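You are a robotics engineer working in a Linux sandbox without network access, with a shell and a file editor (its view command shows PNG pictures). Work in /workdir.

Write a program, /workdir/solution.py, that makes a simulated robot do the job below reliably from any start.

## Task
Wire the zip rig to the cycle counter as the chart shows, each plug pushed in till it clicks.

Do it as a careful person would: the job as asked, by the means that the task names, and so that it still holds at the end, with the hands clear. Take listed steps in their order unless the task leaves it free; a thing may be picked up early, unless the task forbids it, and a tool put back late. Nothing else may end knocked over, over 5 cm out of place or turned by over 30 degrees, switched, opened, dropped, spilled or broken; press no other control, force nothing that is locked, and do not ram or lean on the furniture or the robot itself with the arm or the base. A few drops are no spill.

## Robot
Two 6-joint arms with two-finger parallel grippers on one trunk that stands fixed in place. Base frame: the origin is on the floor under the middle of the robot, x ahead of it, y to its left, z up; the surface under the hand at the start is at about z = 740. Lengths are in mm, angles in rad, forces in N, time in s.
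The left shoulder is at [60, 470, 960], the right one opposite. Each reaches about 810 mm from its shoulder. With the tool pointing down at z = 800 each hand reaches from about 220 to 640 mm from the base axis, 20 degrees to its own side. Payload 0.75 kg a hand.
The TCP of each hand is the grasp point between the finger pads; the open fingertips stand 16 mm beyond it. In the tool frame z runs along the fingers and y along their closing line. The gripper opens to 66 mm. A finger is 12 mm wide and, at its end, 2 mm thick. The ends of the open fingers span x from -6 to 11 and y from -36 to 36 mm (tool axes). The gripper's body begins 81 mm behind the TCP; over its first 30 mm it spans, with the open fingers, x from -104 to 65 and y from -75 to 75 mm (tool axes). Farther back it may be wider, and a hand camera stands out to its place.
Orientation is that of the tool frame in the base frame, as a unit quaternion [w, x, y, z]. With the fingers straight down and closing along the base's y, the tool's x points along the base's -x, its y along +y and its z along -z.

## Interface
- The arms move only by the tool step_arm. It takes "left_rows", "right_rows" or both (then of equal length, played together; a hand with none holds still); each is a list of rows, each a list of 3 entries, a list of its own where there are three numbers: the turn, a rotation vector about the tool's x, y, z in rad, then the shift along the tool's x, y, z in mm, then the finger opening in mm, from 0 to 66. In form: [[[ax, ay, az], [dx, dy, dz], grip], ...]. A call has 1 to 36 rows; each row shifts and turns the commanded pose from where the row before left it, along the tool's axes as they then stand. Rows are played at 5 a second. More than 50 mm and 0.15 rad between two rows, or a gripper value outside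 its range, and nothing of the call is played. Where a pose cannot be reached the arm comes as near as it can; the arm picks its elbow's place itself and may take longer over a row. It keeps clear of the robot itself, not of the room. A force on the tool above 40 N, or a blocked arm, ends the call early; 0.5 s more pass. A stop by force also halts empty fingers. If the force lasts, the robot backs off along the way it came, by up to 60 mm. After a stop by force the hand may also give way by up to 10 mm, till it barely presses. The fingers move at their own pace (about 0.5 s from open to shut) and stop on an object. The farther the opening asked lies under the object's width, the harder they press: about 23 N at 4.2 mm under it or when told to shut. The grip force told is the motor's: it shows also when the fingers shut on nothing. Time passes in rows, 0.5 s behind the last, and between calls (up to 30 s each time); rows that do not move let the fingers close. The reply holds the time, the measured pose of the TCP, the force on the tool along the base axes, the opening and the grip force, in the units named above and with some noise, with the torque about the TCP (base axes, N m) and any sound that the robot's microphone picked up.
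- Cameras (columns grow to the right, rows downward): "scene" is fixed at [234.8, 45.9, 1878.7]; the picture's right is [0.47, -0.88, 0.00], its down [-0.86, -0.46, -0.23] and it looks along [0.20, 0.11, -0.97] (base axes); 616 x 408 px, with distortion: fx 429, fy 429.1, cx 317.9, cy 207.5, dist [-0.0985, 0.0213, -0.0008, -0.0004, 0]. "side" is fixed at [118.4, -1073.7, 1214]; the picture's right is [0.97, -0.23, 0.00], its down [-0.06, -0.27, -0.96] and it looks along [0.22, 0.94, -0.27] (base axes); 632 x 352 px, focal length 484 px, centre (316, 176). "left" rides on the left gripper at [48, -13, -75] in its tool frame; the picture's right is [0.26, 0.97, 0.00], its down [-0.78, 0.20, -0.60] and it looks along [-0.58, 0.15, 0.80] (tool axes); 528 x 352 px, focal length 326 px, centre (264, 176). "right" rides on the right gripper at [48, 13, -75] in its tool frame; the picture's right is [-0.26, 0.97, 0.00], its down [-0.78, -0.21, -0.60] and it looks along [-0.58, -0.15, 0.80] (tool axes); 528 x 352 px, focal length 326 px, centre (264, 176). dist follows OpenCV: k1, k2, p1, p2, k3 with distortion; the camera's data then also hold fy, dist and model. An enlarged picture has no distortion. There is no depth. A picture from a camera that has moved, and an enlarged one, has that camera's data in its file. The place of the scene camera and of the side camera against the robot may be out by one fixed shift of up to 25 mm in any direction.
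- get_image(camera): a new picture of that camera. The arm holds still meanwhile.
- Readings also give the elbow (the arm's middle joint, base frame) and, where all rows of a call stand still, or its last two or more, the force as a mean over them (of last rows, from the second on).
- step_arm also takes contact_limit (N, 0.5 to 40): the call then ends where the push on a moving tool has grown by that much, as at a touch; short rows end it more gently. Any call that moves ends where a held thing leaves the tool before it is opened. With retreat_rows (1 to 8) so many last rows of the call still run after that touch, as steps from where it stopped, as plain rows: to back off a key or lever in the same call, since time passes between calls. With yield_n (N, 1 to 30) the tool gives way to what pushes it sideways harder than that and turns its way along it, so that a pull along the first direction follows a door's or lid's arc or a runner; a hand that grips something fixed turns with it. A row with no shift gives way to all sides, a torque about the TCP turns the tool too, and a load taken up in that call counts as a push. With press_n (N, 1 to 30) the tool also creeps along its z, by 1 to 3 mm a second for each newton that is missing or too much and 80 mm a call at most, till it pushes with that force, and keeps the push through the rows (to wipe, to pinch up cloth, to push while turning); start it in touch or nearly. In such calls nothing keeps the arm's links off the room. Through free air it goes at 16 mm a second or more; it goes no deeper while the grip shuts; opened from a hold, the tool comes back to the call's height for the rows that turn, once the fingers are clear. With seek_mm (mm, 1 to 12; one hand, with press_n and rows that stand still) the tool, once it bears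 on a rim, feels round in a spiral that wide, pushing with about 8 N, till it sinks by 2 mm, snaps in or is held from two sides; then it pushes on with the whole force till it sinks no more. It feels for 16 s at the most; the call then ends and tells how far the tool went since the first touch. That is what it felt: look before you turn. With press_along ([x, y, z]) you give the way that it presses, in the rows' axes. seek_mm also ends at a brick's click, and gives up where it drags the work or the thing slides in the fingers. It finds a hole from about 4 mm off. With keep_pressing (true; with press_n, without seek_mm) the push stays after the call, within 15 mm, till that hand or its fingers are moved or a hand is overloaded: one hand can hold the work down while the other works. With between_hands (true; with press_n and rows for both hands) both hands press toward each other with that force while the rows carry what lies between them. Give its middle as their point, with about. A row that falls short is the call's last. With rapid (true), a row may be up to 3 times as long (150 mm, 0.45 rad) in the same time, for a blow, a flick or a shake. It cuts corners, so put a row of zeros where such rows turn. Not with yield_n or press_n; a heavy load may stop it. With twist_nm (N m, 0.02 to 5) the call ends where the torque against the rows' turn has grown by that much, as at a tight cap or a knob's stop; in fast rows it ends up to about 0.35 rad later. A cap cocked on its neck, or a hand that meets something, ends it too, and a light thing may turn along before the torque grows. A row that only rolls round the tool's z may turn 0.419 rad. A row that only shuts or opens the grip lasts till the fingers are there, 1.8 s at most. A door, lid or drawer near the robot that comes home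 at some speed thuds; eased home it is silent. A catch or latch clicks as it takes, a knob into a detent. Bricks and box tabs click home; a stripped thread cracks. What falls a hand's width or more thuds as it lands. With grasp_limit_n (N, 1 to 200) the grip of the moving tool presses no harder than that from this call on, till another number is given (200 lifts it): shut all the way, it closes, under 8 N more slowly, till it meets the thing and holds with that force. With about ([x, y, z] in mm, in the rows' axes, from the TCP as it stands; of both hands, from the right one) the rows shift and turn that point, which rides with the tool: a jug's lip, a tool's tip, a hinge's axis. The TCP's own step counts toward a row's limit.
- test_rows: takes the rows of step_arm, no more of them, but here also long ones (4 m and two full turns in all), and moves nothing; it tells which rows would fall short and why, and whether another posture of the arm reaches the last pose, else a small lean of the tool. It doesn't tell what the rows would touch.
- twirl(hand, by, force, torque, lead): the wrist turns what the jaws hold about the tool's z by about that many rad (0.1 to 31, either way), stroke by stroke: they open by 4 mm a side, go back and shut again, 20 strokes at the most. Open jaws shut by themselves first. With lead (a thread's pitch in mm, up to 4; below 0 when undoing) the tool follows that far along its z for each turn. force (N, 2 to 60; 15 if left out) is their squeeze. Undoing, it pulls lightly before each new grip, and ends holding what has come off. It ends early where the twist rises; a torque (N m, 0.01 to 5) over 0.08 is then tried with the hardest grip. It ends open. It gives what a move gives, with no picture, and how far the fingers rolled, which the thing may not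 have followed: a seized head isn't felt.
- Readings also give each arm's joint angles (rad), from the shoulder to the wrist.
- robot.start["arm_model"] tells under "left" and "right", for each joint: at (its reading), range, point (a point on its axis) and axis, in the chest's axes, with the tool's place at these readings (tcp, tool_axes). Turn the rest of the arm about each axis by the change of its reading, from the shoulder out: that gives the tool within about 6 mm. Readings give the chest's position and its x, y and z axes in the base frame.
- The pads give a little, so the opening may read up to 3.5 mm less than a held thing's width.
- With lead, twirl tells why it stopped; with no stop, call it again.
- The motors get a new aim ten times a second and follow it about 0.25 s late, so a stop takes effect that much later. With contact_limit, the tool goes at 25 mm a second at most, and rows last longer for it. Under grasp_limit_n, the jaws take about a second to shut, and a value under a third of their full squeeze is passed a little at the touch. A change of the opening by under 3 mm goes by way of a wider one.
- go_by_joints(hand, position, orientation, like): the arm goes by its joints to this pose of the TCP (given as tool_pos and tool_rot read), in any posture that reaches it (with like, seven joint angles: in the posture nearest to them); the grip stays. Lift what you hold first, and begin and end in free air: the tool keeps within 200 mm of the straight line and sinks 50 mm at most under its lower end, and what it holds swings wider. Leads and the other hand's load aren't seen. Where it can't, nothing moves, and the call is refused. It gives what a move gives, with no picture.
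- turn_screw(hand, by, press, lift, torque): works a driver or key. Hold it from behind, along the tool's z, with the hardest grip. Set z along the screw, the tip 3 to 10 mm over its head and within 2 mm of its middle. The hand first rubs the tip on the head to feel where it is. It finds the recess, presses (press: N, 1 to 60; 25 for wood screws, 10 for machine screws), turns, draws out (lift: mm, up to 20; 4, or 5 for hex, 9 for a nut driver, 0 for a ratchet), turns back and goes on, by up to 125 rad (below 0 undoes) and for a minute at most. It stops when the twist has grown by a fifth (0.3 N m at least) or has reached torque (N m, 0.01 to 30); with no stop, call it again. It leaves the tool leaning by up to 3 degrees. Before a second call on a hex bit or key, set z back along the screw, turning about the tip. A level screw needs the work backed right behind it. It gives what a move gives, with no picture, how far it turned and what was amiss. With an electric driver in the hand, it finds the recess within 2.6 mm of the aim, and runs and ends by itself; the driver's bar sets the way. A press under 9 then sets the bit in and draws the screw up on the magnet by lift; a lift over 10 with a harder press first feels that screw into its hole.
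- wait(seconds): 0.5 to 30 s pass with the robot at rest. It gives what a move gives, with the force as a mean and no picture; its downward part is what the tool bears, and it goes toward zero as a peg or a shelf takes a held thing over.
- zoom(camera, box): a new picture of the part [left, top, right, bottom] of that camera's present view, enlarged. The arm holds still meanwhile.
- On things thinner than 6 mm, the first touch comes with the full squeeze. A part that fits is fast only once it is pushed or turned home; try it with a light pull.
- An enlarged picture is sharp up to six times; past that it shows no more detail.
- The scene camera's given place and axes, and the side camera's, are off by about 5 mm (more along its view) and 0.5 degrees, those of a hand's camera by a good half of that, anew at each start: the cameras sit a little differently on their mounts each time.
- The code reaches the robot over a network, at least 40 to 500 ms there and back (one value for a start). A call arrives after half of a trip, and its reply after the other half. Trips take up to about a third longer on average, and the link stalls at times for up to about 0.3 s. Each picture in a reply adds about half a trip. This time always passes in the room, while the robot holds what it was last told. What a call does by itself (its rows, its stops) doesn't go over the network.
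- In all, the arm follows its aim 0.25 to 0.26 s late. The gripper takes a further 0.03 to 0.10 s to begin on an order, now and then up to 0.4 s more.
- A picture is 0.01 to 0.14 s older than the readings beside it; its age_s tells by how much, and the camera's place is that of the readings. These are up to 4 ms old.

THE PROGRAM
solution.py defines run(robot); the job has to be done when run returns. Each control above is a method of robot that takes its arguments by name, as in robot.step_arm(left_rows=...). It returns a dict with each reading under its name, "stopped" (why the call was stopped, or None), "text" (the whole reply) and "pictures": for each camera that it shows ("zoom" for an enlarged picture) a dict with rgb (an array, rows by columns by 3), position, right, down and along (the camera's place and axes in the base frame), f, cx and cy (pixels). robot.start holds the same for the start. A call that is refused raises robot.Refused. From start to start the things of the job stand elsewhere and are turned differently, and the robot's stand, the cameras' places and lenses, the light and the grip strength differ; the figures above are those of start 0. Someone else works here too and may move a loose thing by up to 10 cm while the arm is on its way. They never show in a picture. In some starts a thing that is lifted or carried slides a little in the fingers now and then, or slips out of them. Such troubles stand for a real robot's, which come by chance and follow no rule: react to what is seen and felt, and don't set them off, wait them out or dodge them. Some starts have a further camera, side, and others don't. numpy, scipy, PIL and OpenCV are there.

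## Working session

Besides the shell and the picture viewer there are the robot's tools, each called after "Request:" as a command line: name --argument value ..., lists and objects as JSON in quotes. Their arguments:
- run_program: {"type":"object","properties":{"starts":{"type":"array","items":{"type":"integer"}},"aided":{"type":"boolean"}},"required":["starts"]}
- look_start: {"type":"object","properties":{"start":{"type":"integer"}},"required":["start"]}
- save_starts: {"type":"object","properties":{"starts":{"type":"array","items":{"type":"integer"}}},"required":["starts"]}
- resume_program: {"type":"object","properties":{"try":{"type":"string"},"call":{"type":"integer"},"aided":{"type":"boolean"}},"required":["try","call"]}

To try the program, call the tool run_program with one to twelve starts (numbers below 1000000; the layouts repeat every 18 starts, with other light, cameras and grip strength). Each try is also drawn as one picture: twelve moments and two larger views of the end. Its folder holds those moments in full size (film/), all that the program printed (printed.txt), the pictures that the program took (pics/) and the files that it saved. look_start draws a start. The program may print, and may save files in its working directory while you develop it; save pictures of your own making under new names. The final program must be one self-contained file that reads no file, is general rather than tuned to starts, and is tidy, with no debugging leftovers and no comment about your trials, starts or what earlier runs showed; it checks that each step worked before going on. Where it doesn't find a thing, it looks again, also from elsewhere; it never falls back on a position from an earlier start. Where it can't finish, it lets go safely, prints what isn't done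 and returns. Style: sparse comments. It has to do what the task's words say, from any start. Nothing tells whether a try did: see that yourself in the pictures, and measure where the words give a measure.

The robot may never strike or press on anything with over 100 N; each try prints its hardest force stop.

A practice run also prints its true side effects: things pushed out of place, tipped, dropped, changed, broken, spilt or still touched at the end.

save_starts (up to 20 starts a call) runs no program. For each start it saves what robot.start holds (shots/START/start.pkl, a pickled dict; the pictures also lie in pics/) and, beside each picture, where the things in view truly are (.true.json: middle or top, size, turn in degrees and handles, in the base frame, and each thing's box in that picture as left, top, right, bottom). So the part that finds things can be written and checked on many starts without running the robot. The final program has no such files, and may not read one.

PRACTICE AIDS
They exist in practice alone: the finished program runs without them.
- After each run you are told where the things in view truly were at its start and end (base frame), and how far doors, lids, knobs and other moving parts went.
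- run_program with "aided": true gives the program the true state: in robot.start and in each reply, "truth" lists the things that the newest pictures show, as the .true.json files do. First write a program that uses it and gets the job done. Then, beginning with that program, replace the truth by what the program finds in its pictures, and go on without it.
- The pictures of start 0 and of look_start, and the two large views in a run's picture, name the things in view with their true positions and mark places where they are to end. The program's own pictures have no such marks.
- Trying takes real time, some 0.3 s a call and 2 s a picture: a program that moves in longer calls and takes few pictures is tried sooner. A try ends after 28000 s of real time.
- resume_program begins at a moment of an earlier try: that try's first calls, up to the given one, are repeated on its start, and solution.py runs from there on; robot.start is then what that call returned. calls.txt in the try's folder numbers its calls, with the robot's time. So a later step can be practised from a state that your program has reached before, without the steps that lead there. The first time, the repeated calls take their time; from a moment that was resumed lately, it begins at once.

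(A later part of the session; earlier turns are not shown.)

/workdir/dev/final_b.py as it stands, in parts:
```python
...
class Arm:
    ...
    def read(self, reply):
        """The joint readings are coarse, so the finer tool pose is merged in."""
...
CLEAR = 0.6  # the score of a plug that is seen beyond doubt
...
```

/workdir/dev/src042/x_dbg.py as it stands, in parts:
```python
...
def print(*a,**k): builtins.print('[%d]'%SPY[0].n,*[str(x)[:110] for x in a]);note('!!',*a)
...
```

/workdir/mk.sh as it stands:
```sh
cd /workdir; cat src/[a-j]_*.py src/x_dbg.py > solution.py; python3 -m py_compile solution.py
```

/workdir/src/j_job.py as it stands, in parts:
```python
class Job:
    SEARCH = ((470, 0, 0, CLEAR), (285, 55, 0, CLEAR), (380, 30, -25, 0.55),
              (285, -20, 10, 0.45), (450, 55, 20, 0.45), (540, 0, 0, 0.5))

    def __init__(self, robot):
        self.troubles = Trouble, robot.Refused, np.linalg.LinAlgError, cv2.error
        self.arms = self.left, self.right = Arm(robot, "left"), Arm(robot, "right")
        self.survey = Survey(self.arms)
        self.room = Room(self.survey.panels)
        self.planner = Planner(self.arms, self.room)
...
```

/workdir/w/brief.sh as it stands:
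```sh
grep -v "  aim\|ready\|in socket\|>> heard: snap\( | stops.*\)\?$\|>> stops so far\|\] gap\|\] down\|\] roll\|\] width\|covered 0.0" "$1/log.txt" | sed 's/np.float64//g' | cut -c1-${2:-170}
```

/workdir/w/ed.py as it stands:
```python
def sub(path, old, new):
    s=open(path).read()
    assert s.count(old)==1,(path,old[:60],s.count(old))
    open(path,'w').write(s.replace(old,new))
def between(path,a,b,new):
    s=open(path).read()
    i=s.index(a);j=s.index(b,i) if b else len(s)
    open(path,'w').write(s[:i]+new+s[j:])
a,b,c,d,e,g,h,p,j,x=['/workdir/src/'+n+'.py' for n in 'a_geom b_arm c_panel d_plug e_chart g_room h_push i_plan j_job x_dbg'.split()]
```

```bash
cd /workdir && cat > w/e1.py <<'E'
import re,glob,sys,numpy as np
np.set_printoptions(precision=2,suppress=True,linewidth=200)
vec=lambda s:np.array([float(x) for x in s.split()])
R=[]
for f in sorted(sum([glob.glob(f'/workdir/runs/{r}_*/log.txt') for r in sys.argv[1:]],[])):
    cur=None;hand=None
    for l in open(f):
        if '] grip ' in l: hand=l.split()[2];tilt=vec(re.search(r'\[([^\]]*)\] (True|False)',l)[1])
        if '] == ' in l: col=l.split()[3]
        if '] hold ' in l: ring=vec(re.search(r'ring \[(.*)\]',l)[1]);sc=float(l.split()[2])
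        if '] roll ' in l: roll=float(l.split()[2])
        if ' ready ' in l:
            cur=dict(run=f.split('/')[-2],n=l.split()[0],hand=hand,col=col,ring=ring,sc=sc,roll=roll,tilt=tilt,ready=vec(re.search(r'ready \[([^\]]*)\]',l)[1]),steps=[]);R.append(cur)
        m=re.search(r'aim (\S+) f (\S+) -> (\S+) off \[([^\]]*)\]',l)
        if m and cur: cur['steps'].append((float(m[1]),float(m[2]),float(m[3]),vec(m[4])))
for r in R:
    s=r['steps'];k=next((i for i,x in enumerate(s) if x[2]>=6),None)
    r['k']=k;r['first']=s[0];r['in']=np.mean([x[3] for x in s[k+1:k+3]],0) if k is not None and len(s)>k+2 else None
for hand in ('left','right'):
    Q=[r for r in R if r['hand']==hand]
    print(hand,len(Q),'steps to enter',np.bincount([9 if r['k'] is None else min(r['k'],9) for r in Q]))
    print('  ready',np.mean([r['ready'] for r in Q],0),np.std([r['ready'] for r in Q],0),'ring',np.mean([r['ring'] for r in Q],0),np.std([r['ring'] for r in Q],0))
    for name,S in (('easy',[r for r in Q if r['k'] is not None and r['k']<=1]),('rim',[r for r in Q if r['k'] is not None and r['k']>1])):
        S=[r for r in S if r['in'] is not None]
        print('  ',name,len(S),'first off',np.mean([r['first'][3] for r in S],0),'in',np.mean([r['in'] for r in S],0),np.std([r['in'] for r in S],0))
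for r in R:
    if r['k'] is None or r['k']>=4: print(r['run'],r['n'],r['hand'],r['col'],r['k'],'roll',r['roll'],r['tilt'],'ring',r['ring'][1:],'ready',r['ready'][1:],'first',r['first'][3][1:],'in',None if r['in'] is None else r['in'][1:])
E
python3 w/e1.py 038 041 043 044
```

```text
left 188 steps to enter [ 0 66 75 32  5  4  1  1  0  4]
  ready [ 0.39  0.29 -0.15] [0.64 0.64 0.57] ring [ 0.    0.07 -0.56] [0.   0.38 0.46]
   easy 66 first off [ 0.01 -0.06  0.05] in [-0.01  0.28 -0.11] [0.03 0.38 0.34]
   rim 118 first off [ 0.03 -0.48 -0.2 ] in [-0.01  0.16 -0.07] [0.04 0.43 0.48]
right 109 steps to enter [ 1 27 53 18  3  2  1  0  0  4]
  ready [ 0.28 -0.3  -0.21] [0.64 0.68 0.73] ring [ 0.   -0.21 -0.65] [0.   0.69 0.49]
   easy 28 first off [0.   0.23 0.14] in [-0.03 -0.15 -0.04] [0.04 0.44 0.45]
   rim 77 first off [ 0.03  0.75 -0.09] in [-0.02 -0.12  0.03] [0.04 0.51 0.57]
038_start146 [498] left yellow 5 roll 0.0 [22. 15.] ring [ 0.3 -0.6] ready [ 0.2 -0.2] first [-0.5 -1.3] in [0.8  1.05]
038_start152 [504] right yellow 5 roll 10.0 [30.  0.] ring [ 0.3 -0.7] ready [ 0.1 -0.1] first [ 0.8 -1.7] in [-0.65 -1.25]
038_start156 [471] left red 5 roll 0.0 [22.  0.] ring [-0.4 -0.6] ready [0.  0.2] first [-0.1 -1. ] in [0.75 0.05]
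038_start157 [443] left green 4 roll 0.0 [30.  0.] ring [-0.2 -0.8] ready [-0.5 -0.5] first [-1.1  0.2] in [ 0.9 -1. ]
038_start158 [269] right red None roll 0.0 [30.  0.] ring [-0.2 -0.5] ready [-0.6 -0.6] first [4.8 0.9] in None
038_start158 [472] left yellow 4 roll 0.0 [22.  8.] ring [-0.2  0.2] ready [-0.6  0.4] first [ 0.4 -1.4] in [ 0.45 -0.2 ]
038_start161 [506] left red None roll 0.0 [30.  0.] ring [ 0.  -0.2] ready [ 0.8 -0.2] first [-2.7  2.2] in None
038_start162 [155] left red 4 roll 0.0 [22.  0.] ring [ 0.9 -0.6] ready [0.7 0.2] first [ 0.1 -1.3] in [ 0.6  -0.25]
038_start162 [233] left white 5 roll 0.0 [30.  0.] ring [ 0.6 -0.7] ready [-0.4  0.6] first [-1.  -1.6] in [-0.25  0.45]
038_start163 [401] left yellow 6 roll 0.0 [22.  0.] ring [ 0.  -0.7] ready [ 1.  -0.4] first [-3.3  0.1] in [1.45 0.8 ]
038_start165 [168] right orange 4 roll 0.0 [30.  0.] ring [-0.8 -0.8] ready [-1.4 -0.4] first [ 2.4 -0.7] in [-0.35  0.4 ]
038_start166 [113] left orange None roll 0.0 [30.  0.] ring [0. 0.] ready [ 1.2 -0.9] first [-2.7  1.4] in None
038_start166 [129] left orange None roll 0.0 [30.  0.] ring [ 0.3 -0.2] ready [ 2.1 -1.3] first [-0.4  0.5] in None
038_start166 [290] left orange None roll 0.0 [38.  0.] ring [ 0.4 -0.3] ready [-0.1  0.2] first [-1.6 -1.8] in None
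043_start227 [171] right orange 4 roll 0.0 [22.  0.] ring [-0.4 -0.6] ready [-0.7 -0.2] first [ 3.  -0.7] in [-0.25  0.35]
043_start234 [477] right green None roll 0.0 [30.  0.] ring [ 0.2 -1.3] ready [-0.2  0.6] first [ 3.5 -1.1] in None
044_start236 [113] left green 5 roll 0.0 [22. -8.] ring [0.2 0. ] ready [-0.4 -0.2] first [ 0.3 -1. ] in [-0.35  0.65]
044_start237 [200] left red 4 roll 0.0 [30.  0.] ring [ 0.2 -0.6] ready [ 2.5 -1.9] first [-4.   2.8] in [0.3 0.3]
044_start239 [400] left white 4 roll 0.0 [ 30. -15.] ring [0.2 0.2] ready [-1.1  0. ] first [-2.5 -0.6] in [-0.15  0.25]
044_start240 [224] left yellow 7 roll 0.0 [22.  0.] ring [ 0.  -1.4] ready [-0.3 -0.1] first [ 0.2 -2. ] in [0.  1.4]
044_start241 [232] right red None roll 0.0 [22.  8.] ring [ 0.4 -1.5] ready [1.4 0.7] first [ 0.7 -2.9] in None
044_start241 [248] right red None roll 0.0 [22.  8.] ring [ 0.4 -0.6] ready [0.2 0.1] first [-0.  -3.5] in None
044_start241 [289] right white 4 roll 0.0 [30.  0.] ring [ 0.5 -1. ] ready [0.5 0.6] first [ 1.6 -1.3] in [-0.05  1.  ]
044_start242 [500] right yellow 6 roll 10.0 [30.  0.] ring [ 0.4 -0.6] ready [-0.2 -0.2] first [2.9 2.1] in [-0.85  1.4 ]
044_start244 [189] right white 5 roll 18.0 [22.  0.] ring [-0.3  0.2] ready [-0.4 -0.1] first [ 1.9 -0.5] in [-0.75 -0.45]
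```

```bash
cd /workdir && cat >> w/e1.py <<'E'
print('---')
for lo,hi in ((2,2),(3,3),(4,9)):
    S=[r for r in R if r['k'] is not None and lo<=r['k']<=hi and r['in'] is not None]
    sg=np.array([[1 if r['hand']=='left' else -1,1] for r in S])
    F=np.array([r['first'][3][1:] for r in S])*sg;I=np.array([r['in'][1:] for r in S])*sg;D=np.array([r['ready'][1:] for r in S])*sg
    print(lo,hi,len(S),'F',F.mean(0),'I',I.mean(0),'corr y,z',[round(np.corrcoef(F[:,k],I[:,k])[0,1],2) for k in (0,1)],'slope',[round(np.polyfit(F[:,k],I[:,k],1)[0],2) for k in (0,1)],'ready corr',[round(np.corrcoef(F[:,k],D[:,k])[0,1],2) for k in (0,1)])
S=[r for r in R if r['in'] is not None]
G=np.array([r['ring'][1:] for r in S]);I=np.array([r['in'][1:] for r in S])
print('ring vs in',[np.polyfit(G[:,k],I[:,k],1) for k in (0,1)])
for r in R:
    if r['k'] is None: print(r['run'],r['n'],[ (x[2],*x[3][1:]) for x in r['steps'][:8:2]])
E
python3 w/e1.py 029 031 032 038 041 043 044 | sed -n '/---/,$p' | sed 's/np.float64//g' | cut -c1-200
```

```text
---
2 2 281 F [-0.38 -0.03] I [ 0.12 -0.1 ] corr y,z [(0.3), (0.47)] slope [(0.2), (0.39)] ready corr [(-0.29), (-0.28)]
3 3 103 F [-1.   -0.42] I [ 0.11 -0.04] corr y,z [(0.14), (0.09)] slope [(0.08), (0.07)] ready corr [(-0.22), (-0.35)]
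4 9 38 F [-1.34 -0.86] I [ 0.26 -0.03] corr y,z [(-0.07), (0.28)] slope [(-0.03), (0.24)] ready corr [(-0.37), (-0.43)]
ring vs in [array([0.09, 0.11]), array([-0.14, -0.15])]
031_start116 [480] [(-0.1, (-1.8), (-2.3)), (-0.1, (-1.6), (-3.1)), (0.1, (-1.2), (-3.8)), (0.4, (-0.4), (-3.5))]
031_start118 [253] [(3.6, (-0.7), (-0.4)), (4.8, (-0.2), (-0.9)), (5.3, (-0.0), (-1.3)), (5.6, (-0.0), (-1.6))]
038_start158 [269] [(-0.1, (4.8), (0.9)), (-0.1, (2.7), (-4.9)), (0.1, (1.1), (-5.4)), (0.6, (-0.9), (-5.4))]
038_start161 [506] [(1.5, (-2.7), (2.2)), (1.8, (-2.3), (1.4)), (2.1, (-1.2), (0.7)), (2.4, (-0.8), (0.3))]
038_start166 [113] [(2.3, (-2.7), (1.4)), (2.7, (-2.6), (0.7)), (3.1, (-2.2), (0.3)), (3.3, (-1.3), (0.3))]
038_start166 [129] [(4.1, (-0.4), (0.5)), (4.2, (-0.8), (-0.2)), (4.9, (-0.8), (-0.6)), (5.0, (-0.4), (-0.8))]
038_start166 [290] [(2.3, (-1.6), (-1.8)), (2.4, (-1.6), (-1.9)), (2.9, (-1.1), (-2.0)), (3.2, (-0.2), (-2.2))]
043_start234 [477] [(-0.2, (3.5), (-1.1)), (-0.1, (2.9), (-4.4)), (-0.2, (0.9), (-4.9)), (0.2, (-0.7), (-4.8))]
044_start241 [232] [(-0.9, (0.7), (-2.9)), (-1.0, (2.0), (-5.8)), (-0.6, (0.7), (-6.1)), (-0.5, (-0.0), (-6.4))]
044_start241 [248] [(-0.4, (-0.0), (-3.5)), (-0.4, (1.2), (-4.0)), (0.0, (0.9), (-4.1)), (0.2, (0.1), (-4.4))]
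```

```bash
cd /workdir && for s in 233 238 235 243; do echo "## $s"; grep -n "Panel(" runs/044_start$s/log.txt | sed 's/np.float64//g' | cut -c1-520; grep -B2 -A1 search runs/044_start$s/log.txt | grep -v "swing\|  aim" | awk '/search/{n++; last=$0; if(n==1)print; next}{if(n>1)print last; n=0; print}' | cut -c1-120; done
```

```text
## 233
8:[97] [('red', [313.0, -133.0, 747.0], -88, (0.99)), ('white', [370.0, -55.0, 747.0], -91, (1.0)), ('yellow', [195.0, -160.0, 747.0], -93, (1.0)), ('orange', [464.0, -185.0, 747.0], -94, (1.0)), ('green', [324.0, -258.0, 747.0], -87, (0.92)), ('green', [397.0, 369.0, 747.0], 94, (1.0)), ('yellow', [226.0, 485.0, 747.0], 87, (1.0)), ('orange', [488.0, 462.0, 747.0], 90, (1.0)), ('red', [327.0, 511.0, 747.0], 88, (1.0)), ('white', [380.0, 590.0, 747.0], 88, (1.0))] [Panel(x=(514.3490343442468), y=(334.9856698261308)
[232] == 1 white [369.9 -55.2 746.8] -91 [513.7  69.8 780. ]
[238] search 1 (470, -30, 0, 0.6)
[241] search 1 (470, -140, 0, 0.6)
[244] == 3 orange [466.6 -29.6 746.6] -52 [513.3 -20.2 780. ]
--
[356] search 1 (470, -30, 0, 0.6)
[408] search 1 (285, -85, 0, 0.6)
[411] == 2 red [ 310.5 -115.1  746.7] -73 [513.5  24.8 780. ]
## 238
8:[94] [('red', [324.0, -227.0, 747.0], -91, (1.0)), ('white', [287.0, -311.0, 747.0], -87, (0.77)), ('green', [339.0, -418.0, 747.0], -91, (1.0)), ('orange', [491.0, -380.0, 747.0], -84, (1.0)), ('yellow', [283.0, -416.0, 747.0], -84, (1.0)), ('green', [359.0, 228.0, 747.0], 88, (0.99)), ('white', [251.0, 336.0, 747.0], 93, (0.98)), ('orange', [410.0, 263.0, 747.0], 97, (0.98)), ('yellow', [221.0, 229.0, 747.0], 95, (0.98)), ('red', [329.0, 420.0, 747.0], 89, (1.0))] [Panel(x=(515.7603729296468), y=(184.5525607251
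[421] search 1 (470, -30, 0, 0.6)
[473] search 1 (285, -85, 0, 0.6)
[476] == 1 white [ 288.7 -336.2  746.9] -76 [515.5 -81.  780. ]
## 235
8:[91] [('white', [265.0, -197.0, 747.0], -99, (0.99)), ('yellow', [223.0, -351.0, 747.0], -87, (1.0)), ('green', [397.0, -276.0, 747.0], -97, (1.0)), ('red', [321.0, -265.0, 747.0], -92, (0.9)), ('orange', [348.0, -369.0, 747.0], -95, (0.98)), ('orange', [402.0, 275.0, 747.0], 84, (1.0)), ('yellow', [192.0, 296.0, 747.0], 92, (1.0)), ('white', [386.0, 430.0, 747.0], 83, (1.0)), ('green', [483.0, 364.0, 747.0], 82, (0.99)), ('red', [347.0, 382.0, 747.0], 82, (1.0))] [Panel(x=(515.4543595032231), y=(187.661200224953
[305] search 1 (470, -30, 0, 0.6)
[309] search 1 (470, -140, 0, 0.6)
[312] == 3 orange [ 347.6 -368.8  746.8] -95 [ 517.3 -167.7  780. ]
## 243
8:[93] [('yellow', [262.0, -210.0, 747.0], -89, (1.0)), ('red', [401.0, -171.0, 747.0], -91, (1.0)), ('green', [525.0, -182.0, 747.0], -100, (1.0)), ('white', [384.0, -272.0, 747.0], -89, (1.0)), ('orange', [515.0, -90.0, 747.0], -81, (0.9)), ('orange', [568.0, 548.0, 747.0], 85, (0.82)), ('yellow', [255.0, 434.0, 747.0], 91, (1.0)), ('green', [537.0, 458.0, 747.0], 89, (1.0)), ('white', [365.0, 372.0, 747.0], 92, (1.0)), ('red', [404.0, 474.0, 747.0], 90, (1.0))] [Panel(x=(571.8755180323075), y=(337.6754584856818)
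[379] == 3 white [365.2 371.6 746.9] 91 [572.1 292.7 780. ]
[383] search 1 (470, 140, 0, 0.6)
[389] search 1 (470, 360, 0, 0.6)
[392] == 4 green [ 526.4 -186.2  746.7] -105 [575.5 -62.8 780. ]
```

```bash
cd /workdir && python3 - <<'E'
exec(open('w/ed.py').read())
sub(j,"SEARCH = ((470, 0, 0, CLEAR), (285, 55, 0, CLEAR),","SEARCH = ((285, 55, 0, CLEAR), (470, 0, 0, CLEAR),")
E
sh mk.sh
```

```text
(no output)
```

Request:
run_program --starts '[246,247,248,249,250,251,252,253,254,255,256,257]' --aided true

```text
start 246: the program ran to its end; ended at 780 s after 572 calls; force stops 0; side effects: none; picture: runs/045_start246/film.png
truly, at the start (base frame, mm): red lead middle [395.0, -57.0, 744.0]; red plug middle [337.0, 262.0, 747.0], turned -3.0 degrees; red plug middle [461.0, -375.0, 747.0], turned -178.0 degrees; yellow lead middle [286.0, 171.0, 743.0]; yellow plug middle [318.0, 503.0, 747.0], turned -5.0 degrees; yellow plug middle [255.0, -160.0, 747.0], turned 175.0 degrees; green lead middle [441.0, 1.0, 746.0]; green plug middle [303.0, 296.0, 751.0], turned 36.0 degrees; green plug middle [510.0, -323.0, 747.0], turned -169.0 degrees; white lead middle [401.0, 137.0, 743.0]; white plug middle [397.0, 470.0, 747.0], turned 3.0 degrees; white plug middle [376.0, -194.0, 747.0], turned 171.0 degrees; orange lead middle [434.0, 53.0, 743.0]; orange plug middle [447.0, 385.0, 747.0], turned -3.0 degrees; orange plug middle [410.0, -279.0, 747.0], turned 169.0 degrees
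truly, at the end (base frame, mm): red lead middle [383.0, 132.0, 756.0]; red plug middle [517.0, 325.0, 780.0], turned -90.0 degrees; red plug middle [517.0, -75.0, 780.0], turned -90.0 degrees; yellow lead middle [349.0, 139.0, 756.0]; yellow plug middle [517.0, 280.0, 780.0], turned -90.0 degrees; yellow plug middle [517.0, 15.0, 780.0], turned -91.0 degrees; green lead middle [413.0, 77.0, 757.0]; green plug middle [517.0, 235.0, 780.0], turned -90.0 degrees; green plug middle [516.0, -165.0, 780.0], turned -90.0 degrees; white lead middle [359.0, 102.0, 755.0]; white plug middle [517.0, 190.0, 780.0], turned -90.0 degrees; white plug middle [516.0, -30.0, 780.0], turned -90.0 degrees; orange lead middle [373.0, 42.0, 755.0]; orange plug middle [517.0, 145.0, 780.0], turned -90.0 degrees; orange plug middle [517.0, -120.0, 780.0], turned -90.0 degrees
[461] green plug: a lead hangs over its pin
[547] yellow plug: stopped in row 2 (right hand): the arm was blocked; the commanded pose is now the measured one
[572] All ten plugs are home.
[572] seated [True, True, True, True, True, True, True, True, True, True] cpu 25.933514948

start 247: the program ran to its end; ended at 674 s after 518 calls; force stops 0; side effects: none; picture: runs/045_start247/film.png
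truly, at the start (base frame, mm): red lead middle [314.0, -93.0, 743.0]; red plug middle [331.0, 239.0, 747.0], turned -3.0 degrees; red plug middle [297.0, -426.0, 747.0], turned 177.0 degrees; yellow lead middle [210.0, -99.0, 743.0]; yellow plug middle [206.0, 234.0, 747.0], turned 2.0 degrees; yellow plug middle [213.0, -432.0, 747.0], turned -180.0 degrees; green lead middle [361.0, 44.0, 743.0]; green plug middle [362.0, 377.0, 747.0], turned 0.0 degrees; green plug middle [359.0, -289.0, 747.0], turned 180.0 degrees; white lead middle [226.0, -3.0, 743.0]; white plug middle [210.0, 329.0, 747.0], turned 10.0 degrees; white plug middle [236.0, -336.0, 747.0], turned -178.0 degrees; orange lead middle [457.0, 87.0, 743.0]; orange plug middle [469.0, 420.0, 747.0], turned -2.0 degrees; orange plug middle [446.0, -246.0, 747.0], turned 178.0 degrees
truly, at the end (base frame, mm): red lead middle [372.0, 57.0, 756.0]; red plug middle [516.0, 275.0, 780.0], turned -90.0 degrees; red plug middle [517.0, -125.0, 780.0], turned -90.0 degrees; yellow lead middle [354.0, 64.0, 759.0]; yellow plug middle [517.0, 230.0, 780.0], turned -90.0 degrees; yellow plug middle [517.0, -35.0, 780.0], turned -90.0 degrees; green lead middle [375.0, 1.0, 754.0]; green plug middle [516.0, 185.0, 780.0], turned -90.0 degrees; green plug middle [517.0, -215.0, 780.0], turned -90.0 degrees; white lead middle [348.0, 50.0, 756.0]; white plug middle [517.0, 140.0, 780.0], turned -90.0 degrees; white plug middle [517.0, -80.0, 780.0], turned -90.0 degrees; orange lead middle [362.0, 3.0, 756.0]; orange plug middle [517.0, 95.0, 780.0], turned -90.0 degrees; orange plug middle [517.0, -170.0, 780.0], turned -90.0 degrees
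[518] All ten plugs are home.
[518] seated [True, True, True, True, True, True, True, True, True, True] cpu 23.453091712

start 248: the program ran to its end; ended at 671 s after 515 calls; force stops 0; side effects: none; picture: runs/045_start248/film.png
truly, at the start (base frame, mm): red lead middle [280.0, 23.0, 745.0]; red plug middle [299.0, 345.0, 747.0], turned -17.0 degrees; red plug middle [301.0, -303.0, 747.0], turned 175.0 degrees; yellow lead middle [247.0, 98.0, 743.0]; yellow plug middle [256.0, 431.0, 747.0], turned -1.0 degrees; yellow plug middle [239.0, -235.0, 747.0], turned 178.0 degrees; green lead middle [436.0, 232.0, 743.0]; green plug middle [419.0, 563.0, 747.0], turned 5.0 degrees; green plug middle [464.0, -99.0, 747.0], turned -176.0 degrees; white lead middle [314.0, 141.0, 743.0]; white plug middle [321.0, 472.0, 747.0], turned -1.0 degrees; white plug middle [258.0, -183.0, 747.0], turned 164.0 degrees; orange lead middle [442.0, 58.0, 744.0]; orange plug middle [458.0, 390.0, 747.0], turned -2.0 degrees; orange plug middle [431.0, -275.0, 747.0], turned 178.0 degrees
truly, at the end (base frame, mm): red lead middle [370.0, 172.0, 757.0]; red plug middle [517.0, 375.0, 780.0], turned -90.0 degrees; red plug middle [517.0, -25.0, 780.0], turned -90.0 degrees; yellow lead middle [350.0, 188.0, 758.0]; yellow plug middle [517.0, 330.0, 780.0], turned -90.0 degrees; yellow plug middle [517.0, 65.0, 780.0], turned -90.0 degrees; green lead middle [370.0, 85.0, 755.0]; green plug middle [517.0, 285.0, 780.0], turned -90.0 degrees; green plug middle [517.0, -115.0, 780.0], turned -90.0 degrees; white lead middle [346.0, 125.0, 756.0]; white plug middle [517.0, 240.0, 780.0], turned -90.0 degrees; white plug middle [517.0, 20.0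, 780.0], turned -90.0 degrees; orange lead middle [352.0, 68.0, 755.0]; orange plug middle [517.0, 195.0, 780.0], turned -90.0 degrees; orange plug middle [517.0, -70.0, 780.0], turned -90.0 degrees
[389] yellow plug: stopped in row 2 (left hand): the arm was blocked; the commanded pose is now the measured one
[515] All ten plugs are home.
[515] seated [True, True, True, True, True, True, True, True, True, True] cpu 23.617281069

start 249: the program ran to its end; ended at 716 s after 527 calls; force stops 0; side effects: none; picture: runs/045_start249/film.png
truly, at the start (base frame, mm): red lead middle [353.0, -43.0, 744.0]; red plug middle [334.0, 286.0, 747.0], turned -1.0 degrees; red plug middle [380.0, -371.0, 747.0], turned 174.0 degrees; yellow lead middle [244.0, -52.0, 743.0]; yellow plug middle [213.0, 279.0, 747.0], turned 6.0 degrees; green lead middle [493.0, 191.0, 743.0]; green plug middle [494.0, 523.0, 747.0], turned 0.0 degrees; green plug middle [490.0, -143.0, 747.0], turned 180.0 degrees; white lead middle [284.0, 51.0, 744.0]; white plug middle [301.0, 378.0, 747.0], turned 6.0 degrees; white plug middle [208.0, -270.0, 747.0], turned 172.0 degrees; orange lead middle [388.0, 30.0, 743.0]; orange plug middle [442.0, 358.0, 747.0], turned -9.0 degrees; orange plug middle [341.0, -298.0, 747.0], turned 178.0 degrees
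truly, at the end (base frame, mm): red lead middle [370.0, 120.0, 756.0]; red plug middle [517.0, 325.0, 780.0], turned -90.0 degrees; red plug middle [517.0, -75.0, 780.0], turned -90.0 degrees; yellow lead middle [349.0, 136.0, 759.0]; yellow plug middle [517.0, 280.0, 780.0], turned -90.0 degrees; yellow plug middle [517.0, 15.0, 780.0], turned -90.0 degrees; green lead middle [371.0, 37.0, 754.0]; green plug middle [517.0, 235.0, 780.0], turned -90.0 degrees; green plug middle [517.0, -165.0, 780.0], turned -90.0 degrees; white lead middle [350.0, 103.0, 756.0]; white plug middle [517.0, 190.0, 780.0], turned -90.0 degrees; white plug middle [517.0, -30.0, 780.0], turned -90.0 degrees; orange lead middle [355.0, 32.0, 755.0]; orange plug middle [517.0, 145.0, 780.0], turned -90.0 degrees; orange plug middle [517.0, -120.0, 780.0], turned -90.0 degrees
[527] All ten plugs are home.
[527] seated [True, True, True, True, True, True, True, True, True, True] cpu 24.893752822

start 250: the program ran to its end; ended at 821 s after 532 calls; force stops 1, the hardest at 40 N; side effects: none; picture: runs/045_start250/film.png
truly, at the start (base frame, mm): red lead middle [263.0, -21.0, 743.0]; red plug middle [310.0, 309.0, 747.0], turned -8.0 degrees; red plug middle [216.0, -351.0, 747.0], turned 172.0 degrees; yellow lead middle [239.0, 119.0, 743.0]; yellow plug middle [258.0, 451.0, 747.0], turned -3.0 degrees; yellow plug middle [200.0, -211.0, 747.0], turned 168.0 degrees; green lead middle [485.0, 47.0, 743.0]; green plug middle [475.0, 379.0, 747.0], turned 2.0 degrees; green plug middle [495.0, -286.0, 747.0], turned -178.0 degrees; white lead middle [322.0, 129.0, 743.0]; white plug middle [368.0, 459.0, 747.0], turned -8.0 degrees; white plug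 middle [276.0, -201.0, 747.0], turned 172.0 degrees; orange lead middle [425.0, 6.0, 743.0]; orange plug middle [432.0, 339.0, 747.0], turned -1.0 degrees; orange plug middle [418.0, -327.0, 747.0], turned 179.0 degrees
truly, at the end (base frame, mm): red lead middle [368.0, 131.0, 758.0]; red plug middle [517.0, 325.0, 780.0], turned -89.0 degrees; red plug middle [517.0, -75.0, 780.0], turned -90.0 degrees; yellow lead middle [354.0, 130.0, 756.0]; yellow plug middle [517.0, 280.0, 780.0], turned -90.0 degrees; yellow plug middle [517.0, 15.0, 780.0], turned -90.0 degrees; green lead middle [370.0, 38.0, 754.0]; green plug middle [517.0, 235.0, 780.0], turned -90.0 degrees; green plug middle [517.0, -165.0, 780.0], turned -91.0 degrees; white lead middle [372.0, 125.0, 757.0]; white plug middle [517.0, 190.0, 780.0], turned -90.0 degrees; white plug middle [517.0, -30.0, 780.0], turned -90.0 degrees; orange lead middle [352.0, 15.0, 755.0]; orange plug middle [517.0, 145.0, 780.0], turned -90.0 degrees; orange plug middle [517.0, -120.0, 780.0], turned -90.0 degrees
[335] red plug: stopped in row 2 (right hand): the force on the tool passed its limit at 40 N (the readings are from
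[532] All ten plugs are home.
[532] seated [True, True, True, True, True, True, True, True, True, True] cpu 25.322257881

start 251: the program ran to its end; ended at 844 s after 536 calls; force stops 0; side effects: none; picture: runs/045_start251/film.png
truly, at the start (base frame, mm): red lead middle [329.0, 188.0, 743.0]; red plug middle [334.0, 521.0, 747.0], turned -1.0 degrees; red plug middle [325.0, -144.0, 747.0], turned -178.0 degrees; yellow lead middle [219.0, 162.0, 743.0]; yellow plug middle [233.0, 494.0, 747.0], turned -2.0 degrees; yellow plug middle [206.0, -171.0, 747.0], turned 178.0 degrees; green lead middle [369.0, 56.0, 743.0]; green plug middle [404.0, 379.0, 747.0], turned 4.0 degrees; green plug middle [337.0, -268.0, 747.0], turned -177.0 degrees; white lead middle [380.0, 267.0, 744.0]; white plug middle [387.0, 600.0, 747.0], turned -2.0 degrees; white plug middle [381.0, -66.0, 747.0], turned 179.0 degrees; orange lead middle [486.0, 139.0, 743.0]; orange plug middle [496.0, 472.0, 747.0], turned -2.0 degrees; orange plug middle [477.0, -194.0, 747.0], turned 178.0 degrees
truly, at the end (base frame, mm): red lead middle [370.0, 223.0, 759.0]; red plug middle [517.0, 425.0, 780.0], turned -90.0 degrees; red plug middle [517.0, 25.0, 780.0], turned -90.0 degrees; yellow lead middle [354.0, 227.0, 760.0]; yellow plug middle [517.0, 380.0, 780.0], turned -89.0 degrees; yellow plug middle [517.0, 115.0, 780.0], turned -90.0 degrees; green lead middle [369.0, 134.0, 754.0]; green plug middle [516.0, 335.0, 780.0], turned -90.0 degrees; green plug middle [517.0, -65.0, 780.0], turned -91.0 degrees; white lead middle [349.0, 196.0, 755.0]; white plug middle [517.0, 290.0, 780.0], turned -90.0 degrees; white plug middle [517.0, 70.0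, 780.0], turned -90.0 degrees; orange lead middle [352.0, 124.0, 755.0]; orange plug middle [516.0, 245.0, 780.0], turned -90.0 degrees; orange plug middle [517.0, -20.0, 780.0], turned -90.0 degrees
[536] All ten plugs are home.
[536] seated [True, True, True, True, True, True, True, True, True, True] cpu 25.305674847

start 252: the program ran to its end; ended at 687 s after 523 calls; force stops 1, the hardest at 40 N; side effects: none; picture: runs/045_start252/film.png
truly, at the start (base frame, mm): red lead middle [449.0, 62.0, 744.0]; red plug middle [402.0, 390.0, 747.0], turned 9.0 degrees; red plug middle [505.0, -265.0, 747.0], turned -171.0 degrees; yellow lead middle [342.0, 285.0, 743.0]; yellow plug middle [388.0, 615.0, 747.0], turned -8.0 degrees; yellow plug middle [298.0, -45.0, 747.0], turned 173.0 degrees; green lead middle [455.0, 216.0, 743.0]; green plug middle [451.0, 545.0, 747.0], turned 3.0 degrees; green plug middle [432.0, -114.0, 747.0], turned -174.0 degrees; white lead middle [303.0, 101.0, 743.0]; white plug middle [258.0, 430.0, 747.0], turned 8.0 degrees; white plug middle [349.0, -229.0, 747.0], turned -172.0 degrees; orange lead middle [508.0, 246.0, 743.0]; orange plug middle [529.0, 578.0, 747.0], turned -4.0 degrees; orange plug middle [522.0, -85.0, 747.0], turned -171.0 degrees
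truly, at the end (base frame, mm): red lead middle [425.0, 203.0, 757.0]; red plug middle [567.0, 425.0, 780.0], turned -90.0 degrees; red plug middle [567.0, 25.0, 780.0], turned -90.0 degrees; yellow lead middle [400.0, 258.0, 757.0]; yellow plug middle [567.0, 380.0, 780.0], turned -90.0 degrees; yellow plug middle [567.0, 115.0, 780.0], turned -90.0 degrees; green lead middle [431.0, 157.0, 754.0]; green plug middle [567.0, 335.0, 780.0], turned -90.0 degrees; green plug middle [567.0, -65.0, 780.0], turned -90.0 degrees; white lead middle [396.0, 176.0, 758.0]; white plug middle [567.0, 290.0, 780.0], turned -90.0 degrees; white plug middle [567.0, 70.0, 780.0], turned -90.0 degrees; orange lead middle [415.0, 113.0, 756.0]; orange plug middle [567.0, 245.0, 780.0], turned -90.0 degrees; orange plug middle [567.0, -20.0, 780.0], turned -90.0 degrees
[466] orange plug: stopped in row 2 (right hand): the force on the tool passed its limit at 40 N (the readings are f
[523] All ten plugs are home.
[523] seated [True, True, True, True, True, True, True, True, True, True] cpu 24.317215816

start 253: the program ran to its end; ended at 681 s after 546 calls; force stops 0; side effects: none; picture: runs/045_start253/film.png
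truly, at the start (base frame, mm): red lead middle [341.0, 56.0, 743.0]; red plug middle [354.0, 389.0, 747.0], turned -8.0 degrees; red plug middle [325.0, -276.0, 747.0], turned 177.0 degrees; yellow lead middle [212.0, -29.0, 743.0]; yellow plug middle [198.0, 303.0, 747.0], turned 3.0 degrees; yellow plug middle [227.0, -362.0, 747.0], turned -177.0 degrees; green lead middle [446.0, 42.0, 743.0]; green plug middle [492.0, 372.0, 747.0], turned -8.0 degrees; green plug middle [400.0, -288.0, 747.0], turned 172.0 degrees; white lead middle [318.0, 119.0, 744.0]; white plug middle [393.0, 438.0, 747.0], turned -6.0 degrees; white plug middle [268.0, -207.0, 747.0], turned 169.0 degrees; orange lead middle [379.0, -49.0, 743.0]; orange plug middle [409.0, 283.0, 747.0], turned -5.0 degrees; orange plug middle [350.0, -380.0, 747.0], turned 175.0 degrees
truly, at the end (base frame, mm): red lead middle [371.0, 63.0, 755.0]; red plug middle [516.0, 275.0, 780.0], turned -90.0 degrees; red plug middle [517.0, -125.0, 780.0], turned -90.0 degrees; yellow lead middle [350.0, 88.0, 758.0]; yellow plug middle [516.0, 230.0, 780.0], turned -90.0 degrees; yellow plug middle [517.0, -35.0, 780.0], turned -90.0 degrees; green lead middle [375.0, 3.0, 755.0]; green plug middle [516.0, 185.0, 780.0], turned -90.0 degrees; green plug middle [517.0, -215.0, 780.0], turned -90.0 degrees; white lead middle [348.0, 49.0, 756.0]; white plug middle [517.0, 140.0, 780.0], turned -90.0 degrees; white plug middle [517.0, -80.0, 780.0], turned -90.0 degrees; orange lead middle [356.0, -3.0, 756.0]; orange plug middle [517.0, 95.0, 780.0], turned -90.0 degrees; orange plug middle [517.0, -170.0, 780.0], turned -90.0 degrees
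[546] All ten plugs are home.
[546] seated [True, True, True, True, True, True, True, True, True, True] cpu 23.701064498

start 254: the simulator could not run this start; take another

start 255: the program ran to its end; ended at 672 s after 522 calls; force stops 0; side effects: none; picture: runs/045_start255/film.png
truly, at the start (base frame, mm): red lead middle [341.0, 213.0, 743.0]; red plug middle [345.0, 546.0, 747.0], turned -1.0 degrees; red plug middle [336.0, -120.0, 747.0], turned 179.0 degrees; yellow lead middle [244.0, 58.0, 743.0]; yellow plug middle [277.0, 390.0, 747.0], turned -7.0 degrees; yellow plug middle [215.0, -274.0, 747.0], turned 173.0 degrees; green lead middle [361.0, 100.0, 743.0]; green plug middle [389.0, 431.0, 747.0], turned -5.0 degrees; green plug middle [333.0, -232.0, 747.0], turned 175.0 degrees; white lead middle [239.0, 189.0, 743.0]; white plug middle [266.0, 521.0, 747.0], turned -5.0 degrees; white plug middle [211.0, -143.0, 747.0], turned 176.0 degrees; orange lead middle [499.0, 77.0, 743.0]; orange plug middle [458.0, 408.0, 747.0], turned 7.0 degrees; orange plug middle [541.0, -253.0, 747.0], turned -173.0 degrees
truly, at the end (base frame, mm): red lead middle [372.0, 215.0, 756.0]; red plug middle [517.0, 425.0, 780.0], turned -91.0 degrees; red plug middle [516.0, 25.0, 780.0], turned -90.0 degrees; yellow lead middle [355.0, 214.0, 758.0]; yellow plug middle [517.0, 380.0, 780.0], turned -90.0 degrees; yellow plug middle [517.0, 115.0, 780.0], turned -90.0 degrees; green lead middle [376.0, 141.0, 754.0]; green plug middle [517.0, 335.0, 780.0], turned -90.0 degrees; green plug middle [517.0, -65.0, 780.0], turned -90.0 degrees; white lead middle [345.0, 176.0, 758.0]; white plug middle [517.0, 290.0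, 780.0], turned -90.0 degrees; white plug middle [517.0, 70.0, 780.0], turned -90.0 degrees; orange lead middle [361.0, 154.0, 755.0]; orange plug middle [517.0, 245.0, 780.0], turned -90.0 degrees; orange plug middle [517.0, -20.0, 780.0], turned -90.0 degrees
[522] All ten plugs are home.
[522] seated [True, True, True, True, True, True, True, True, True, True] cpu 24.62136793

start 256: the program ran to its end; ended at 878 s after 604 calls; force stops 0; side effects: none; picture: runs/045_start256/film.png
truly, at the start (base frame, mm): red lead middle [333.0, 97.0, 743.0]; red plug middle [335.0, 430.0, 747.0], turned 0.0 degrees; red plug middle [331.0, -236.0, 747.0], turned 180.0 degrees; yellow lead middle [258.0, -94.0, 743.0]; yellow plug middle [226.0, 237.0, 747.0], turned 6.0 degrees; yellow plug middle [291.0, -425.0, 747.0], turned -174.0 degrees; green lead middle [356.0, -94.0, 743.0]; green plug middle [366.0, 238.0, 747.0], turned -2.0 degrees; green plug middle [346.0, -427.0, 747.0], turned 178.0 degrees; white lead middle [276.0, 12.0, 743.0]; white plug middle [257.0, 344.0, 747.0], turned 3.0 degrees; white plug middle [295.0, -320.0, 747.0], turned -177.0 degrees; orange lead middle [457.0, -58.0, 743.0]; orange plug middle [416.0, 272.0, 747.0], turned 7.0 degrees; orange plug middle [499.0, -388.0, 747.0], turned -173.0 degrees
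truly, at the end (base frame, mm): red lead middle [369.0, 70.0, 756.0]; red plug middle [516.0, 275.0, 780.0], turned -89.0 degrees; red plug middle [517.0, -125.0, 780.0], turned -90.0 degrees; yellow lead middle [349.0, 99.0, 757.0]; yellow plug middle [517.0, 230.0, 780.0], turned -90.0 degrees; yellow plug middle [517.0, -35.0, 780.0], turned -90.0 degrees; green lead middle [371.0, -16.0, 754.0]; green plug middle [517.0, 185.0, 780.0], turned -90.0 degrees; green plug middle [517.0, -215.0, 780.0], turned -90.0 degrees; white lead middle [345.0, 25.0, 757.0]; white plug middle [517.0, 140.0, 780.0], turned -90.0 degrees; white plug middle [517.0, -80.0, 780.0], turned -90.0 degrees; orange lead middle [353.0, -28.0, 754.0]; orange plug middle [517.0, 95.0, 780.0], turned -90.0 degrees; orange plug middle [517.0, -170.0, 780.0], turned -90.0 degrees
[142] orange plug: it doesn't click in
[604] All ten plugs are home.
[604] seated [True, True, True, True, True, True, True, True, True, True] cpu 25.842954586

start 257: the program ran to its end; ended at 774 s after 532 calls; force stops 0; side effects: none; picture: runs/045_start257/film.png
truly, at the start (base frame, mm): red lead middle [338.0, 122.0, 743.0]; red plug middle [325.0, 455.0, 747.0], turned 2.0 degrees; red plug middle [352.0, -210.0, 747.0], turned -178.0 degrees; yellow lead middle [221.0, 46.0, 743.0]; yellow plug middle [242.0, 378.0, 747.0], turned -3.0 degrees; yellow plug middle [201.0, -286.0, 747.0], turned 176.0 degrees; green lead middle [371.0, 119.0, 745.0]; green plug middle [371.0, 448.0, 747.0], turned 1.0 degrees; green plug middle [423.0, -204.0, 747.0], turned -172.0 degrees; white lead middle [397.0, -40.0, 743.0]; white plug middle [462.0, 286.0, 747.0], turned -12.0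 degrees; white plug middle [339.0, -368.0, 747.0], turned 170.0 degrees; orange lead middle [468.0, 44.0, 743.0]; orange plug middle [439.0, 376.0, 747.0], turned 5.0 degrees; orange plug middle [497.0, -288.0, 747.0], turned -175.0 degrees
truly, at the end (base frame, mm): red lead middle [371.0, 119.0, 756.0]; red plug middle [517.0, 325.0, 780.0], turned -90.0 degrees; red plug middle [517.0, -75.0, 780.0], turned -90.0 degrees; yellow lead middle [350.0, 139.0, 756.0]; yellow plug middle [517.0, 280.0, 780.0], turned -90.0 degrees; yellow plug middle [517.0, 15.0, 780.0], turned -90.0 degrees; green lead middle [376.0, 15.0, 754.0]; green plug middle [517.0, 235.0, 780.0], turned -90.0 degrees; green plug middle [517.0, -165.0, 780.0], turned -90.0 degrees; white lead middle [383.0, 28.0, 754.0]; white plug middle [517.0, 190.0, 780.0], turned -90.0 degrees; white plug middle [517.0, -30.0, 780.0], turned -90.0 degrees; orange lead middle [441.0, 32.0, 756.0]; orange plug middle [517.0, 145.0, 780.0], turned -90.0 degrees; orange plug middle [517.0, -120.0, 780.0], turned -90.0 degrees
[419] red plug: it isn't where it was seen
[532] All ten plugs are home.
[532] seated [True, True, True, True, True, True, True, True, True, True] cpu 26.380789317
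```

```bash
cd /workdir; ls runs/045_start254 2>&1 | head; for t in "246 538 553" "248 382 396" "250 328 341" "252 459 471"; do set -- $t; echo "## $1"; awk -F'[][]' -v a=$2 -v b=$3 '$2>=a && $2<=b' runs/045_start$1/log.txt | grep -v '>> stopped\|>> stops' | cut -c1-135; done
```

```text
ls: cannot access 'runs/045_start254': No such file or directory
## 246
[538]   aim 13.7 f 4 -> 11.6 off [-0.   0.3 -0.8] [-0.4 -0.1  0.5] F [-17.8 -11.3   4. ] w 13.1 lead 40
[539]   aim 14.6 f 6 -> 14.6 off [-0.1  0.3 -1.1] [-0.2 -0.4  0.4] F [-18.9 -10.    2.7] w 13.1 lead 54
[540]   aim 17.6 f 6 -> 16.8 off [-0.1  0.6 -1. ] [-0.2 -0.5  0.2] F [-20.9 -10.3   1.8] w 13.1 lead 54
[541]   aim 19.8 f 6 -> 17.6 off [-0.   0.7 -0.8] [-0.3 -0.3  0.2] F [-23.7 -12.1   4.9] w 13.1 lead 55
[542]   aim 20.6 f 8 -> 17.8 off [ 0.   0.7 -0.7] [-0.4  0.   0.2] F [-25.9 -11.9   3.6] w 13.1 lead 69
[543]   aim 20.8 f 10 -> 18.9 off [-0.1  0.9 -0.7] [-0.3 -0.4  0.4] F [-12.3   8.3   4.7] w 13.1 lead 84
[544]   aim 21.9 f 12 -> 19.2 off [-0.1  0.7 -0.3] [-0.5 -0.3  0.4] F [-32.1 -11.    3.8] w 13.1 lead 100
[545]   aim 22.2 f 12 -> 20.7 off [-0.1  0.8 -0.1] [-0.3 -0.5  0.4] F [-20.    1.2   3.3] w 12.8 lead 100
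[546]   aim 23.7 f 14 -> 23.5 off [-0.1  0.2  0.3] [-0.2 -0.8  0.6] F [-27.6  -7.2   3.3] w 12.8 lead 115
[547] !! yellow plug: stopped in row 2 (right hand): the arm was blocked; the commanded pose is now the measured one
[548]   aim 25.8 f 0 -> 25.4 off [ 0.2 -0.1  2.7] [ 1.3  1.2 -0.8] F [-7.3 -7.9 -8.5] w 12.8 lead 18
[549]   aim 28.4 f 2 -> 25.6 off [ 0.2 -0.1  2.5] [ 0.7  1.  -0.6] F [-15.9 -13.7  -4.9] w 12.8 lead 26
[550]   aim 28.6 f 4 -> 25.9 off [ 0.1 -0.1  2.1] [ 0.4  0.7 -0.4] F [-17.6 -11.1  -2.3] w 12.8 lead 39
[551]   aim 28.9 f 6 -> 26.1 off [ 0.  -0.2  1.8] [-0.   0.3 -0.1] F [-22.6 -12.8  -2.2] w 12.8 lead 54
[552]   aim 29.1 f 8 -> 27.7 off [-0.1  0.3  1.8] [-0.  -0.4  0.2] F [-11.    1.8  -3.8] w 12.8 lead 69
[553]   aim 30.7 f 10 -> 29.0 off [-0.1  0.1  1.9] [-0.3 -0.6  0.5] F [-28.5 -10.6  -2.6] w 12.8 lead 84
## 248
[382]   aim 12.6 f 4 -> 10.8 off [-0.  -0.9 -0.3] [ 0.4 -0.1 -0.4] F [-14.5  10.2   1.7] w 12.9 lead 35
[383]   aim 13.8 f 6 -> 14.9 off [-0.1 -0.6 -0.4] [ 0.6 -0.6 -1. ] F [-11.4   3.2  -0.2] w 12.9 lead 46
[384]   aim 17.9 f 6 -> 16.7 off [-0.1 -0.8 -0.3] [ 0.4 -0.3 -0.5] F [-19.8   8.9   1.4] w 12.9 lead 47
[385]   aim 19.7 f 8 -> 17.9 off [-0.1 -1.  -0.1] [ 0.9 -0.3 -0.8] F [-24.7  10.8   3. ] w 12.9 lead 59
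[386]   aim 20.9 f 10 -> 18.9 off [-0.1 -0.9 -0.2] [ 0.7 -0.3 -0.6] F [-22.5   6.2   3.7] w 12.9 lead 71
[387]   aim 21.9 f 12 -> 19.5 off [-0.1 -0.7 -0.4] [ 0.8 -0.4 -0.8] F [-26.9   5.5   4.5] w 12.9 lead 84
[388]   >> heard: snap
[388]   aim 22.5 f 14 -> 28.4 off [-0.4  0.2  1.2] [-0.1 -1.5 -0.9] F [-20.8   2.6  -2.2] w 13.0 lead 96
[389] !! yellow plug: stopped in row 2 (left hand): the arm was blocked; the commanded pose is now the measured one
[392] == 2 green [420. 554. 747.] 95 [523.5 285.9 780. ]
[395] swing left [-0. -0.  0.  0.  0. -0.] None 517.4
## 250
[328]   aim 12.9 f 4 -> 13.7 off [-0.  -0.3  0. ] [-0.5 -0.2  0.3] F [-14.8 -10.2   4.4] w 12.9 lead 34
[329]   aim 16.7 f 4 -> 15.8 off [-0.  -0.4  0.2] [-0.6 -0.1  0.2] F [-18.2 -13.5   3.7] w 12.9 lead 34
[330]   aim 18.8 f 4 -> 15.9 off [-0.  -0.3  0.1] [-0.5 -0.1  0.1] F [-20.8 -13.7   7.9] w 12.9 lead 34
[331]   aim 18.9 f 6 -> 16.6 off [-0.  -0.4  0.2] [-0.3 -0.   0. ] F [-19.5  -7.1   8. ] w 13.0 lead 45
[332]   aim 19.6 f 8 -> 17.2 off [-0.1 -0.8 -0.1] [-0.6 -0.2  0.3] F [-27.7 -13.    9.7] w 13.0 lead 56
[333]   aim 20.2 f 10 -> 17.8 off [-0.1 -0.7 -0. ] [-0.7 -0.3  0.3] F [-32.5 -16.4   9.7] w 13.0 lead 67
[334]   aim 20.8 f 10 -> 18.1 off [-0.1 -0.6 -0. ] [-0.6 -0.4  0.1] F [-26.7  -9.    9.4] w 13.0 lead 68
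[335] !! red plug: stopped in row 2 (right hand): the force on the tool passed its limit at 40 N (the readings are from after the stop)
[336]   aim 18.6 f 0 -> 18.6 off [0.2 0.7 0.9] [ 1.2  0.8 -0.5] F [ 0.8  2.8 -5.7] w 13.0 lead 15
[337]   aim 21.6 f 2 -> 18.6 off [0.2 0.3 1.3] [ 1.   0.7 -0.6] F [-14.1 -12.7  -3. ] w 12.9 lead 23
[338]   aim 21.6 f 4 -> 18.7 off [0.1 0.1 1.7] [ 0.8  0.5 -0.5] F [-14.2  -6.9  -2.5] w 12.9 lead 33
[339]   aim 21.7 f 6 -> 21.6 off [-0.1 -0.8  2.6] [ 0.  -0.5  0.2] F [-14.5  -4.2  -2.6] w 13.0 lead 43
[340]   aim 24.6 f 6 -> 24.2 off [-0.2 -0.8  2.5] [ 0.1 -0.8  0.2] F [-22.7 -14.3  -0.6] w 12.9 lead 43
[341]   >> heard: snap
[341]   aim 27.2 f 6 -> 27.9 off [-0.1 -0.7  2.5] [-0.  -0.6  0.1] F [-23.3 -14.8  -0.1] w 12.9 lead 43
## 252
[459]   aim 12.5 f 2 -> 11.1 off [ 0.  -0.7 -0.1] [-0.2  0.2  0.2] F [-18.2 -12.6   1.2] w 13.0 lead 27
[460]   aim 14.1 f 4 -> 16.0 off [-0.  -0.5 -0.1] [-0.3 -0.1  0.1] F [-18.8 -11.1   1.1] w 13.0 lead 38
[461]   aim 19.0 f 4 -> 17.9 off [ 0.  -0.5 -0.2] [-0.5  0.1  0.1] F [-22.5 -14.3   2.9] w 13.0 lead 39
[462]   aim 20.9 f 6 -> 19.8 off [ 0.  -0.2 -0.3] [-0.5  0.1  0.1] F [-24.2 -11.4   4.9] w 13.0 lead 52
[463]   aim 22.8 f 8 -> 21.8 off [-0.  -0.8 -0.7] [-0.6 -0.3  0.4] F [-27.2 -11.7   4.3] w 13.0 lead 66
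[464]   aim 24.8 f 10 -> 25.0 off [-0.1 -0.6 -0.6] [-0.5 -0.8  0.5] F [-28.9 -11.2   3.5] w 13.0 lead 80
[465]   >> heard: snap
[465]   aim 28.0 f 10 -> 29.7 off [-0.2 -0.4 -0.5] [-0.4 -0.8  0.2] F [-31.2 -13.3   2. ] w 13.0 lead 81
[466] !! orange plug: stopped in row 2 (right hand): the force on the tool passed its limit at 40 N (the readings are from after the st
[469] == 4 green [ 417.9 -162.3  746.9] -110 [573.1 -65.6 780. ]
```

Request:
save_starts --starts '[254]'

```text
start 254: the simulator could not run this start; take another
```

```bash
cd /workdir && awk -F'[][]' '$2>=100 && $2<=146' runs/045_start256/log.txt | grep -v '>> stops' | cut -c1-135 | awk '/aim/{n++; if(n%3!=1) next} {print}'; echo; sh w/brief.sh runs/045_start257 | awk -F'[][]' '$2>=405 && $2<=440'
```

```text
[103] grip left 0 [30.  0.] True 1.39 clutter 0.0 False
[104] pre 1.0 [411.6 262.4 746.8] [ 1.2 -0.9  0.1] 0.49
[105] gap 167.31
[106] down [ 0.9  1.3 -0.8] [ 0.4 -1.8  4.2]
[107] width 12.8
[108] roll 0 1.39 1
[111] covered 0.0
[111] hold 0.69 [ 4.3  0.5 -3. ] [-0.  -2.4  1.3] ring [-0.   0.  -0.9]
[116]   ready [ 0.4  1.5 -1. ] [ 1.5 -1.   2.9] [ 0.9  0.7  1.5 -0.5  0.7  1.2]
[117]   aim 5.0 f 0 -> 2.7 off [ 0.1 -2.2  0.3] [ 0.2  0.5 -0.1] F [-10.3   9.5   2.7] w 12.8 lead 19
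[120]   aim 5.8 f 4 -> 2.9 off [-0.1 -2.4 -1.5] [ 0.4 -0.2 -0.9] F [-7.2 -2.3  3.9] w 12.8 lead 32
[123]   aim 6.1 f 10 -> 3.4 off [-0.2 -1.3 -2.2] [ 0.7 -0.7 -1.3] F [-15.9  -6.7   1.4] w 12.8 lead 65
[127] covered 0.0
[127] hold 0.64 [ 0.5  0.3 -1. ] [ 0.  -0.4 -0.9] ring [ 0.   0.  -0.8]
[132]   ready [-1.3  1.4 -2.5] [ 8.4 -9.5 -4.8] [ 0.9  0.7  1.5 -0.5  0.7  1.2]
[133]   aim 5.0 f 0 -> 3.2 off [-0.  -2.5  2.1] [-0.1 -0.1 -0. ] F [-10.5   7.9   3.2] w 12.8 lead 22
[136]   aim 6.5 f 4 -> 3.7 off [-0.  -2.1  1.7] [ 0.2 -0.1 -0.6] F [-16.9   8.    5.3] w 12.8 lead 31
[139]   aim 7.2 f 10 -> 4.1 off [-0.1 -1.6  0.1] [ 0.8 -0.5 -1.1] F [-27.7   7.    7.8] w 12.8 lead 64
[142] !! orange plug: it doesn't click in
[146] laid [ 2.7 -0.4  1.8] 12.8 [-5.2  3.7  3.7]

[411] == 0 red [327.1 452.5 746.9] 95 [524.5 324.8 780. ]
[418] grip left 0 [22.  0.] True 1.4 clutter 0.0 False
[419] pre 0.36 [327.8 434.  746.3] [  0.7 -18.5  -0.7] -10.37
[419] !! red plug: it isn't where it was seen
[424] == 0 red [325.5 416.4 747. ] 82 [524.5 324.8 780. ]
[430] grip left 0 [30.  0.] True 4.23 clutter 0.0 False
[431] pre 1.0 [326.5 418.  747.4] [1.  1.6 0.4] -0.03
[435] slide
[440] hold 0.98 [-1.6 -0.3 -0.1] [0.  0.7 0.6] ring [0.  0.3 0.3]
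```

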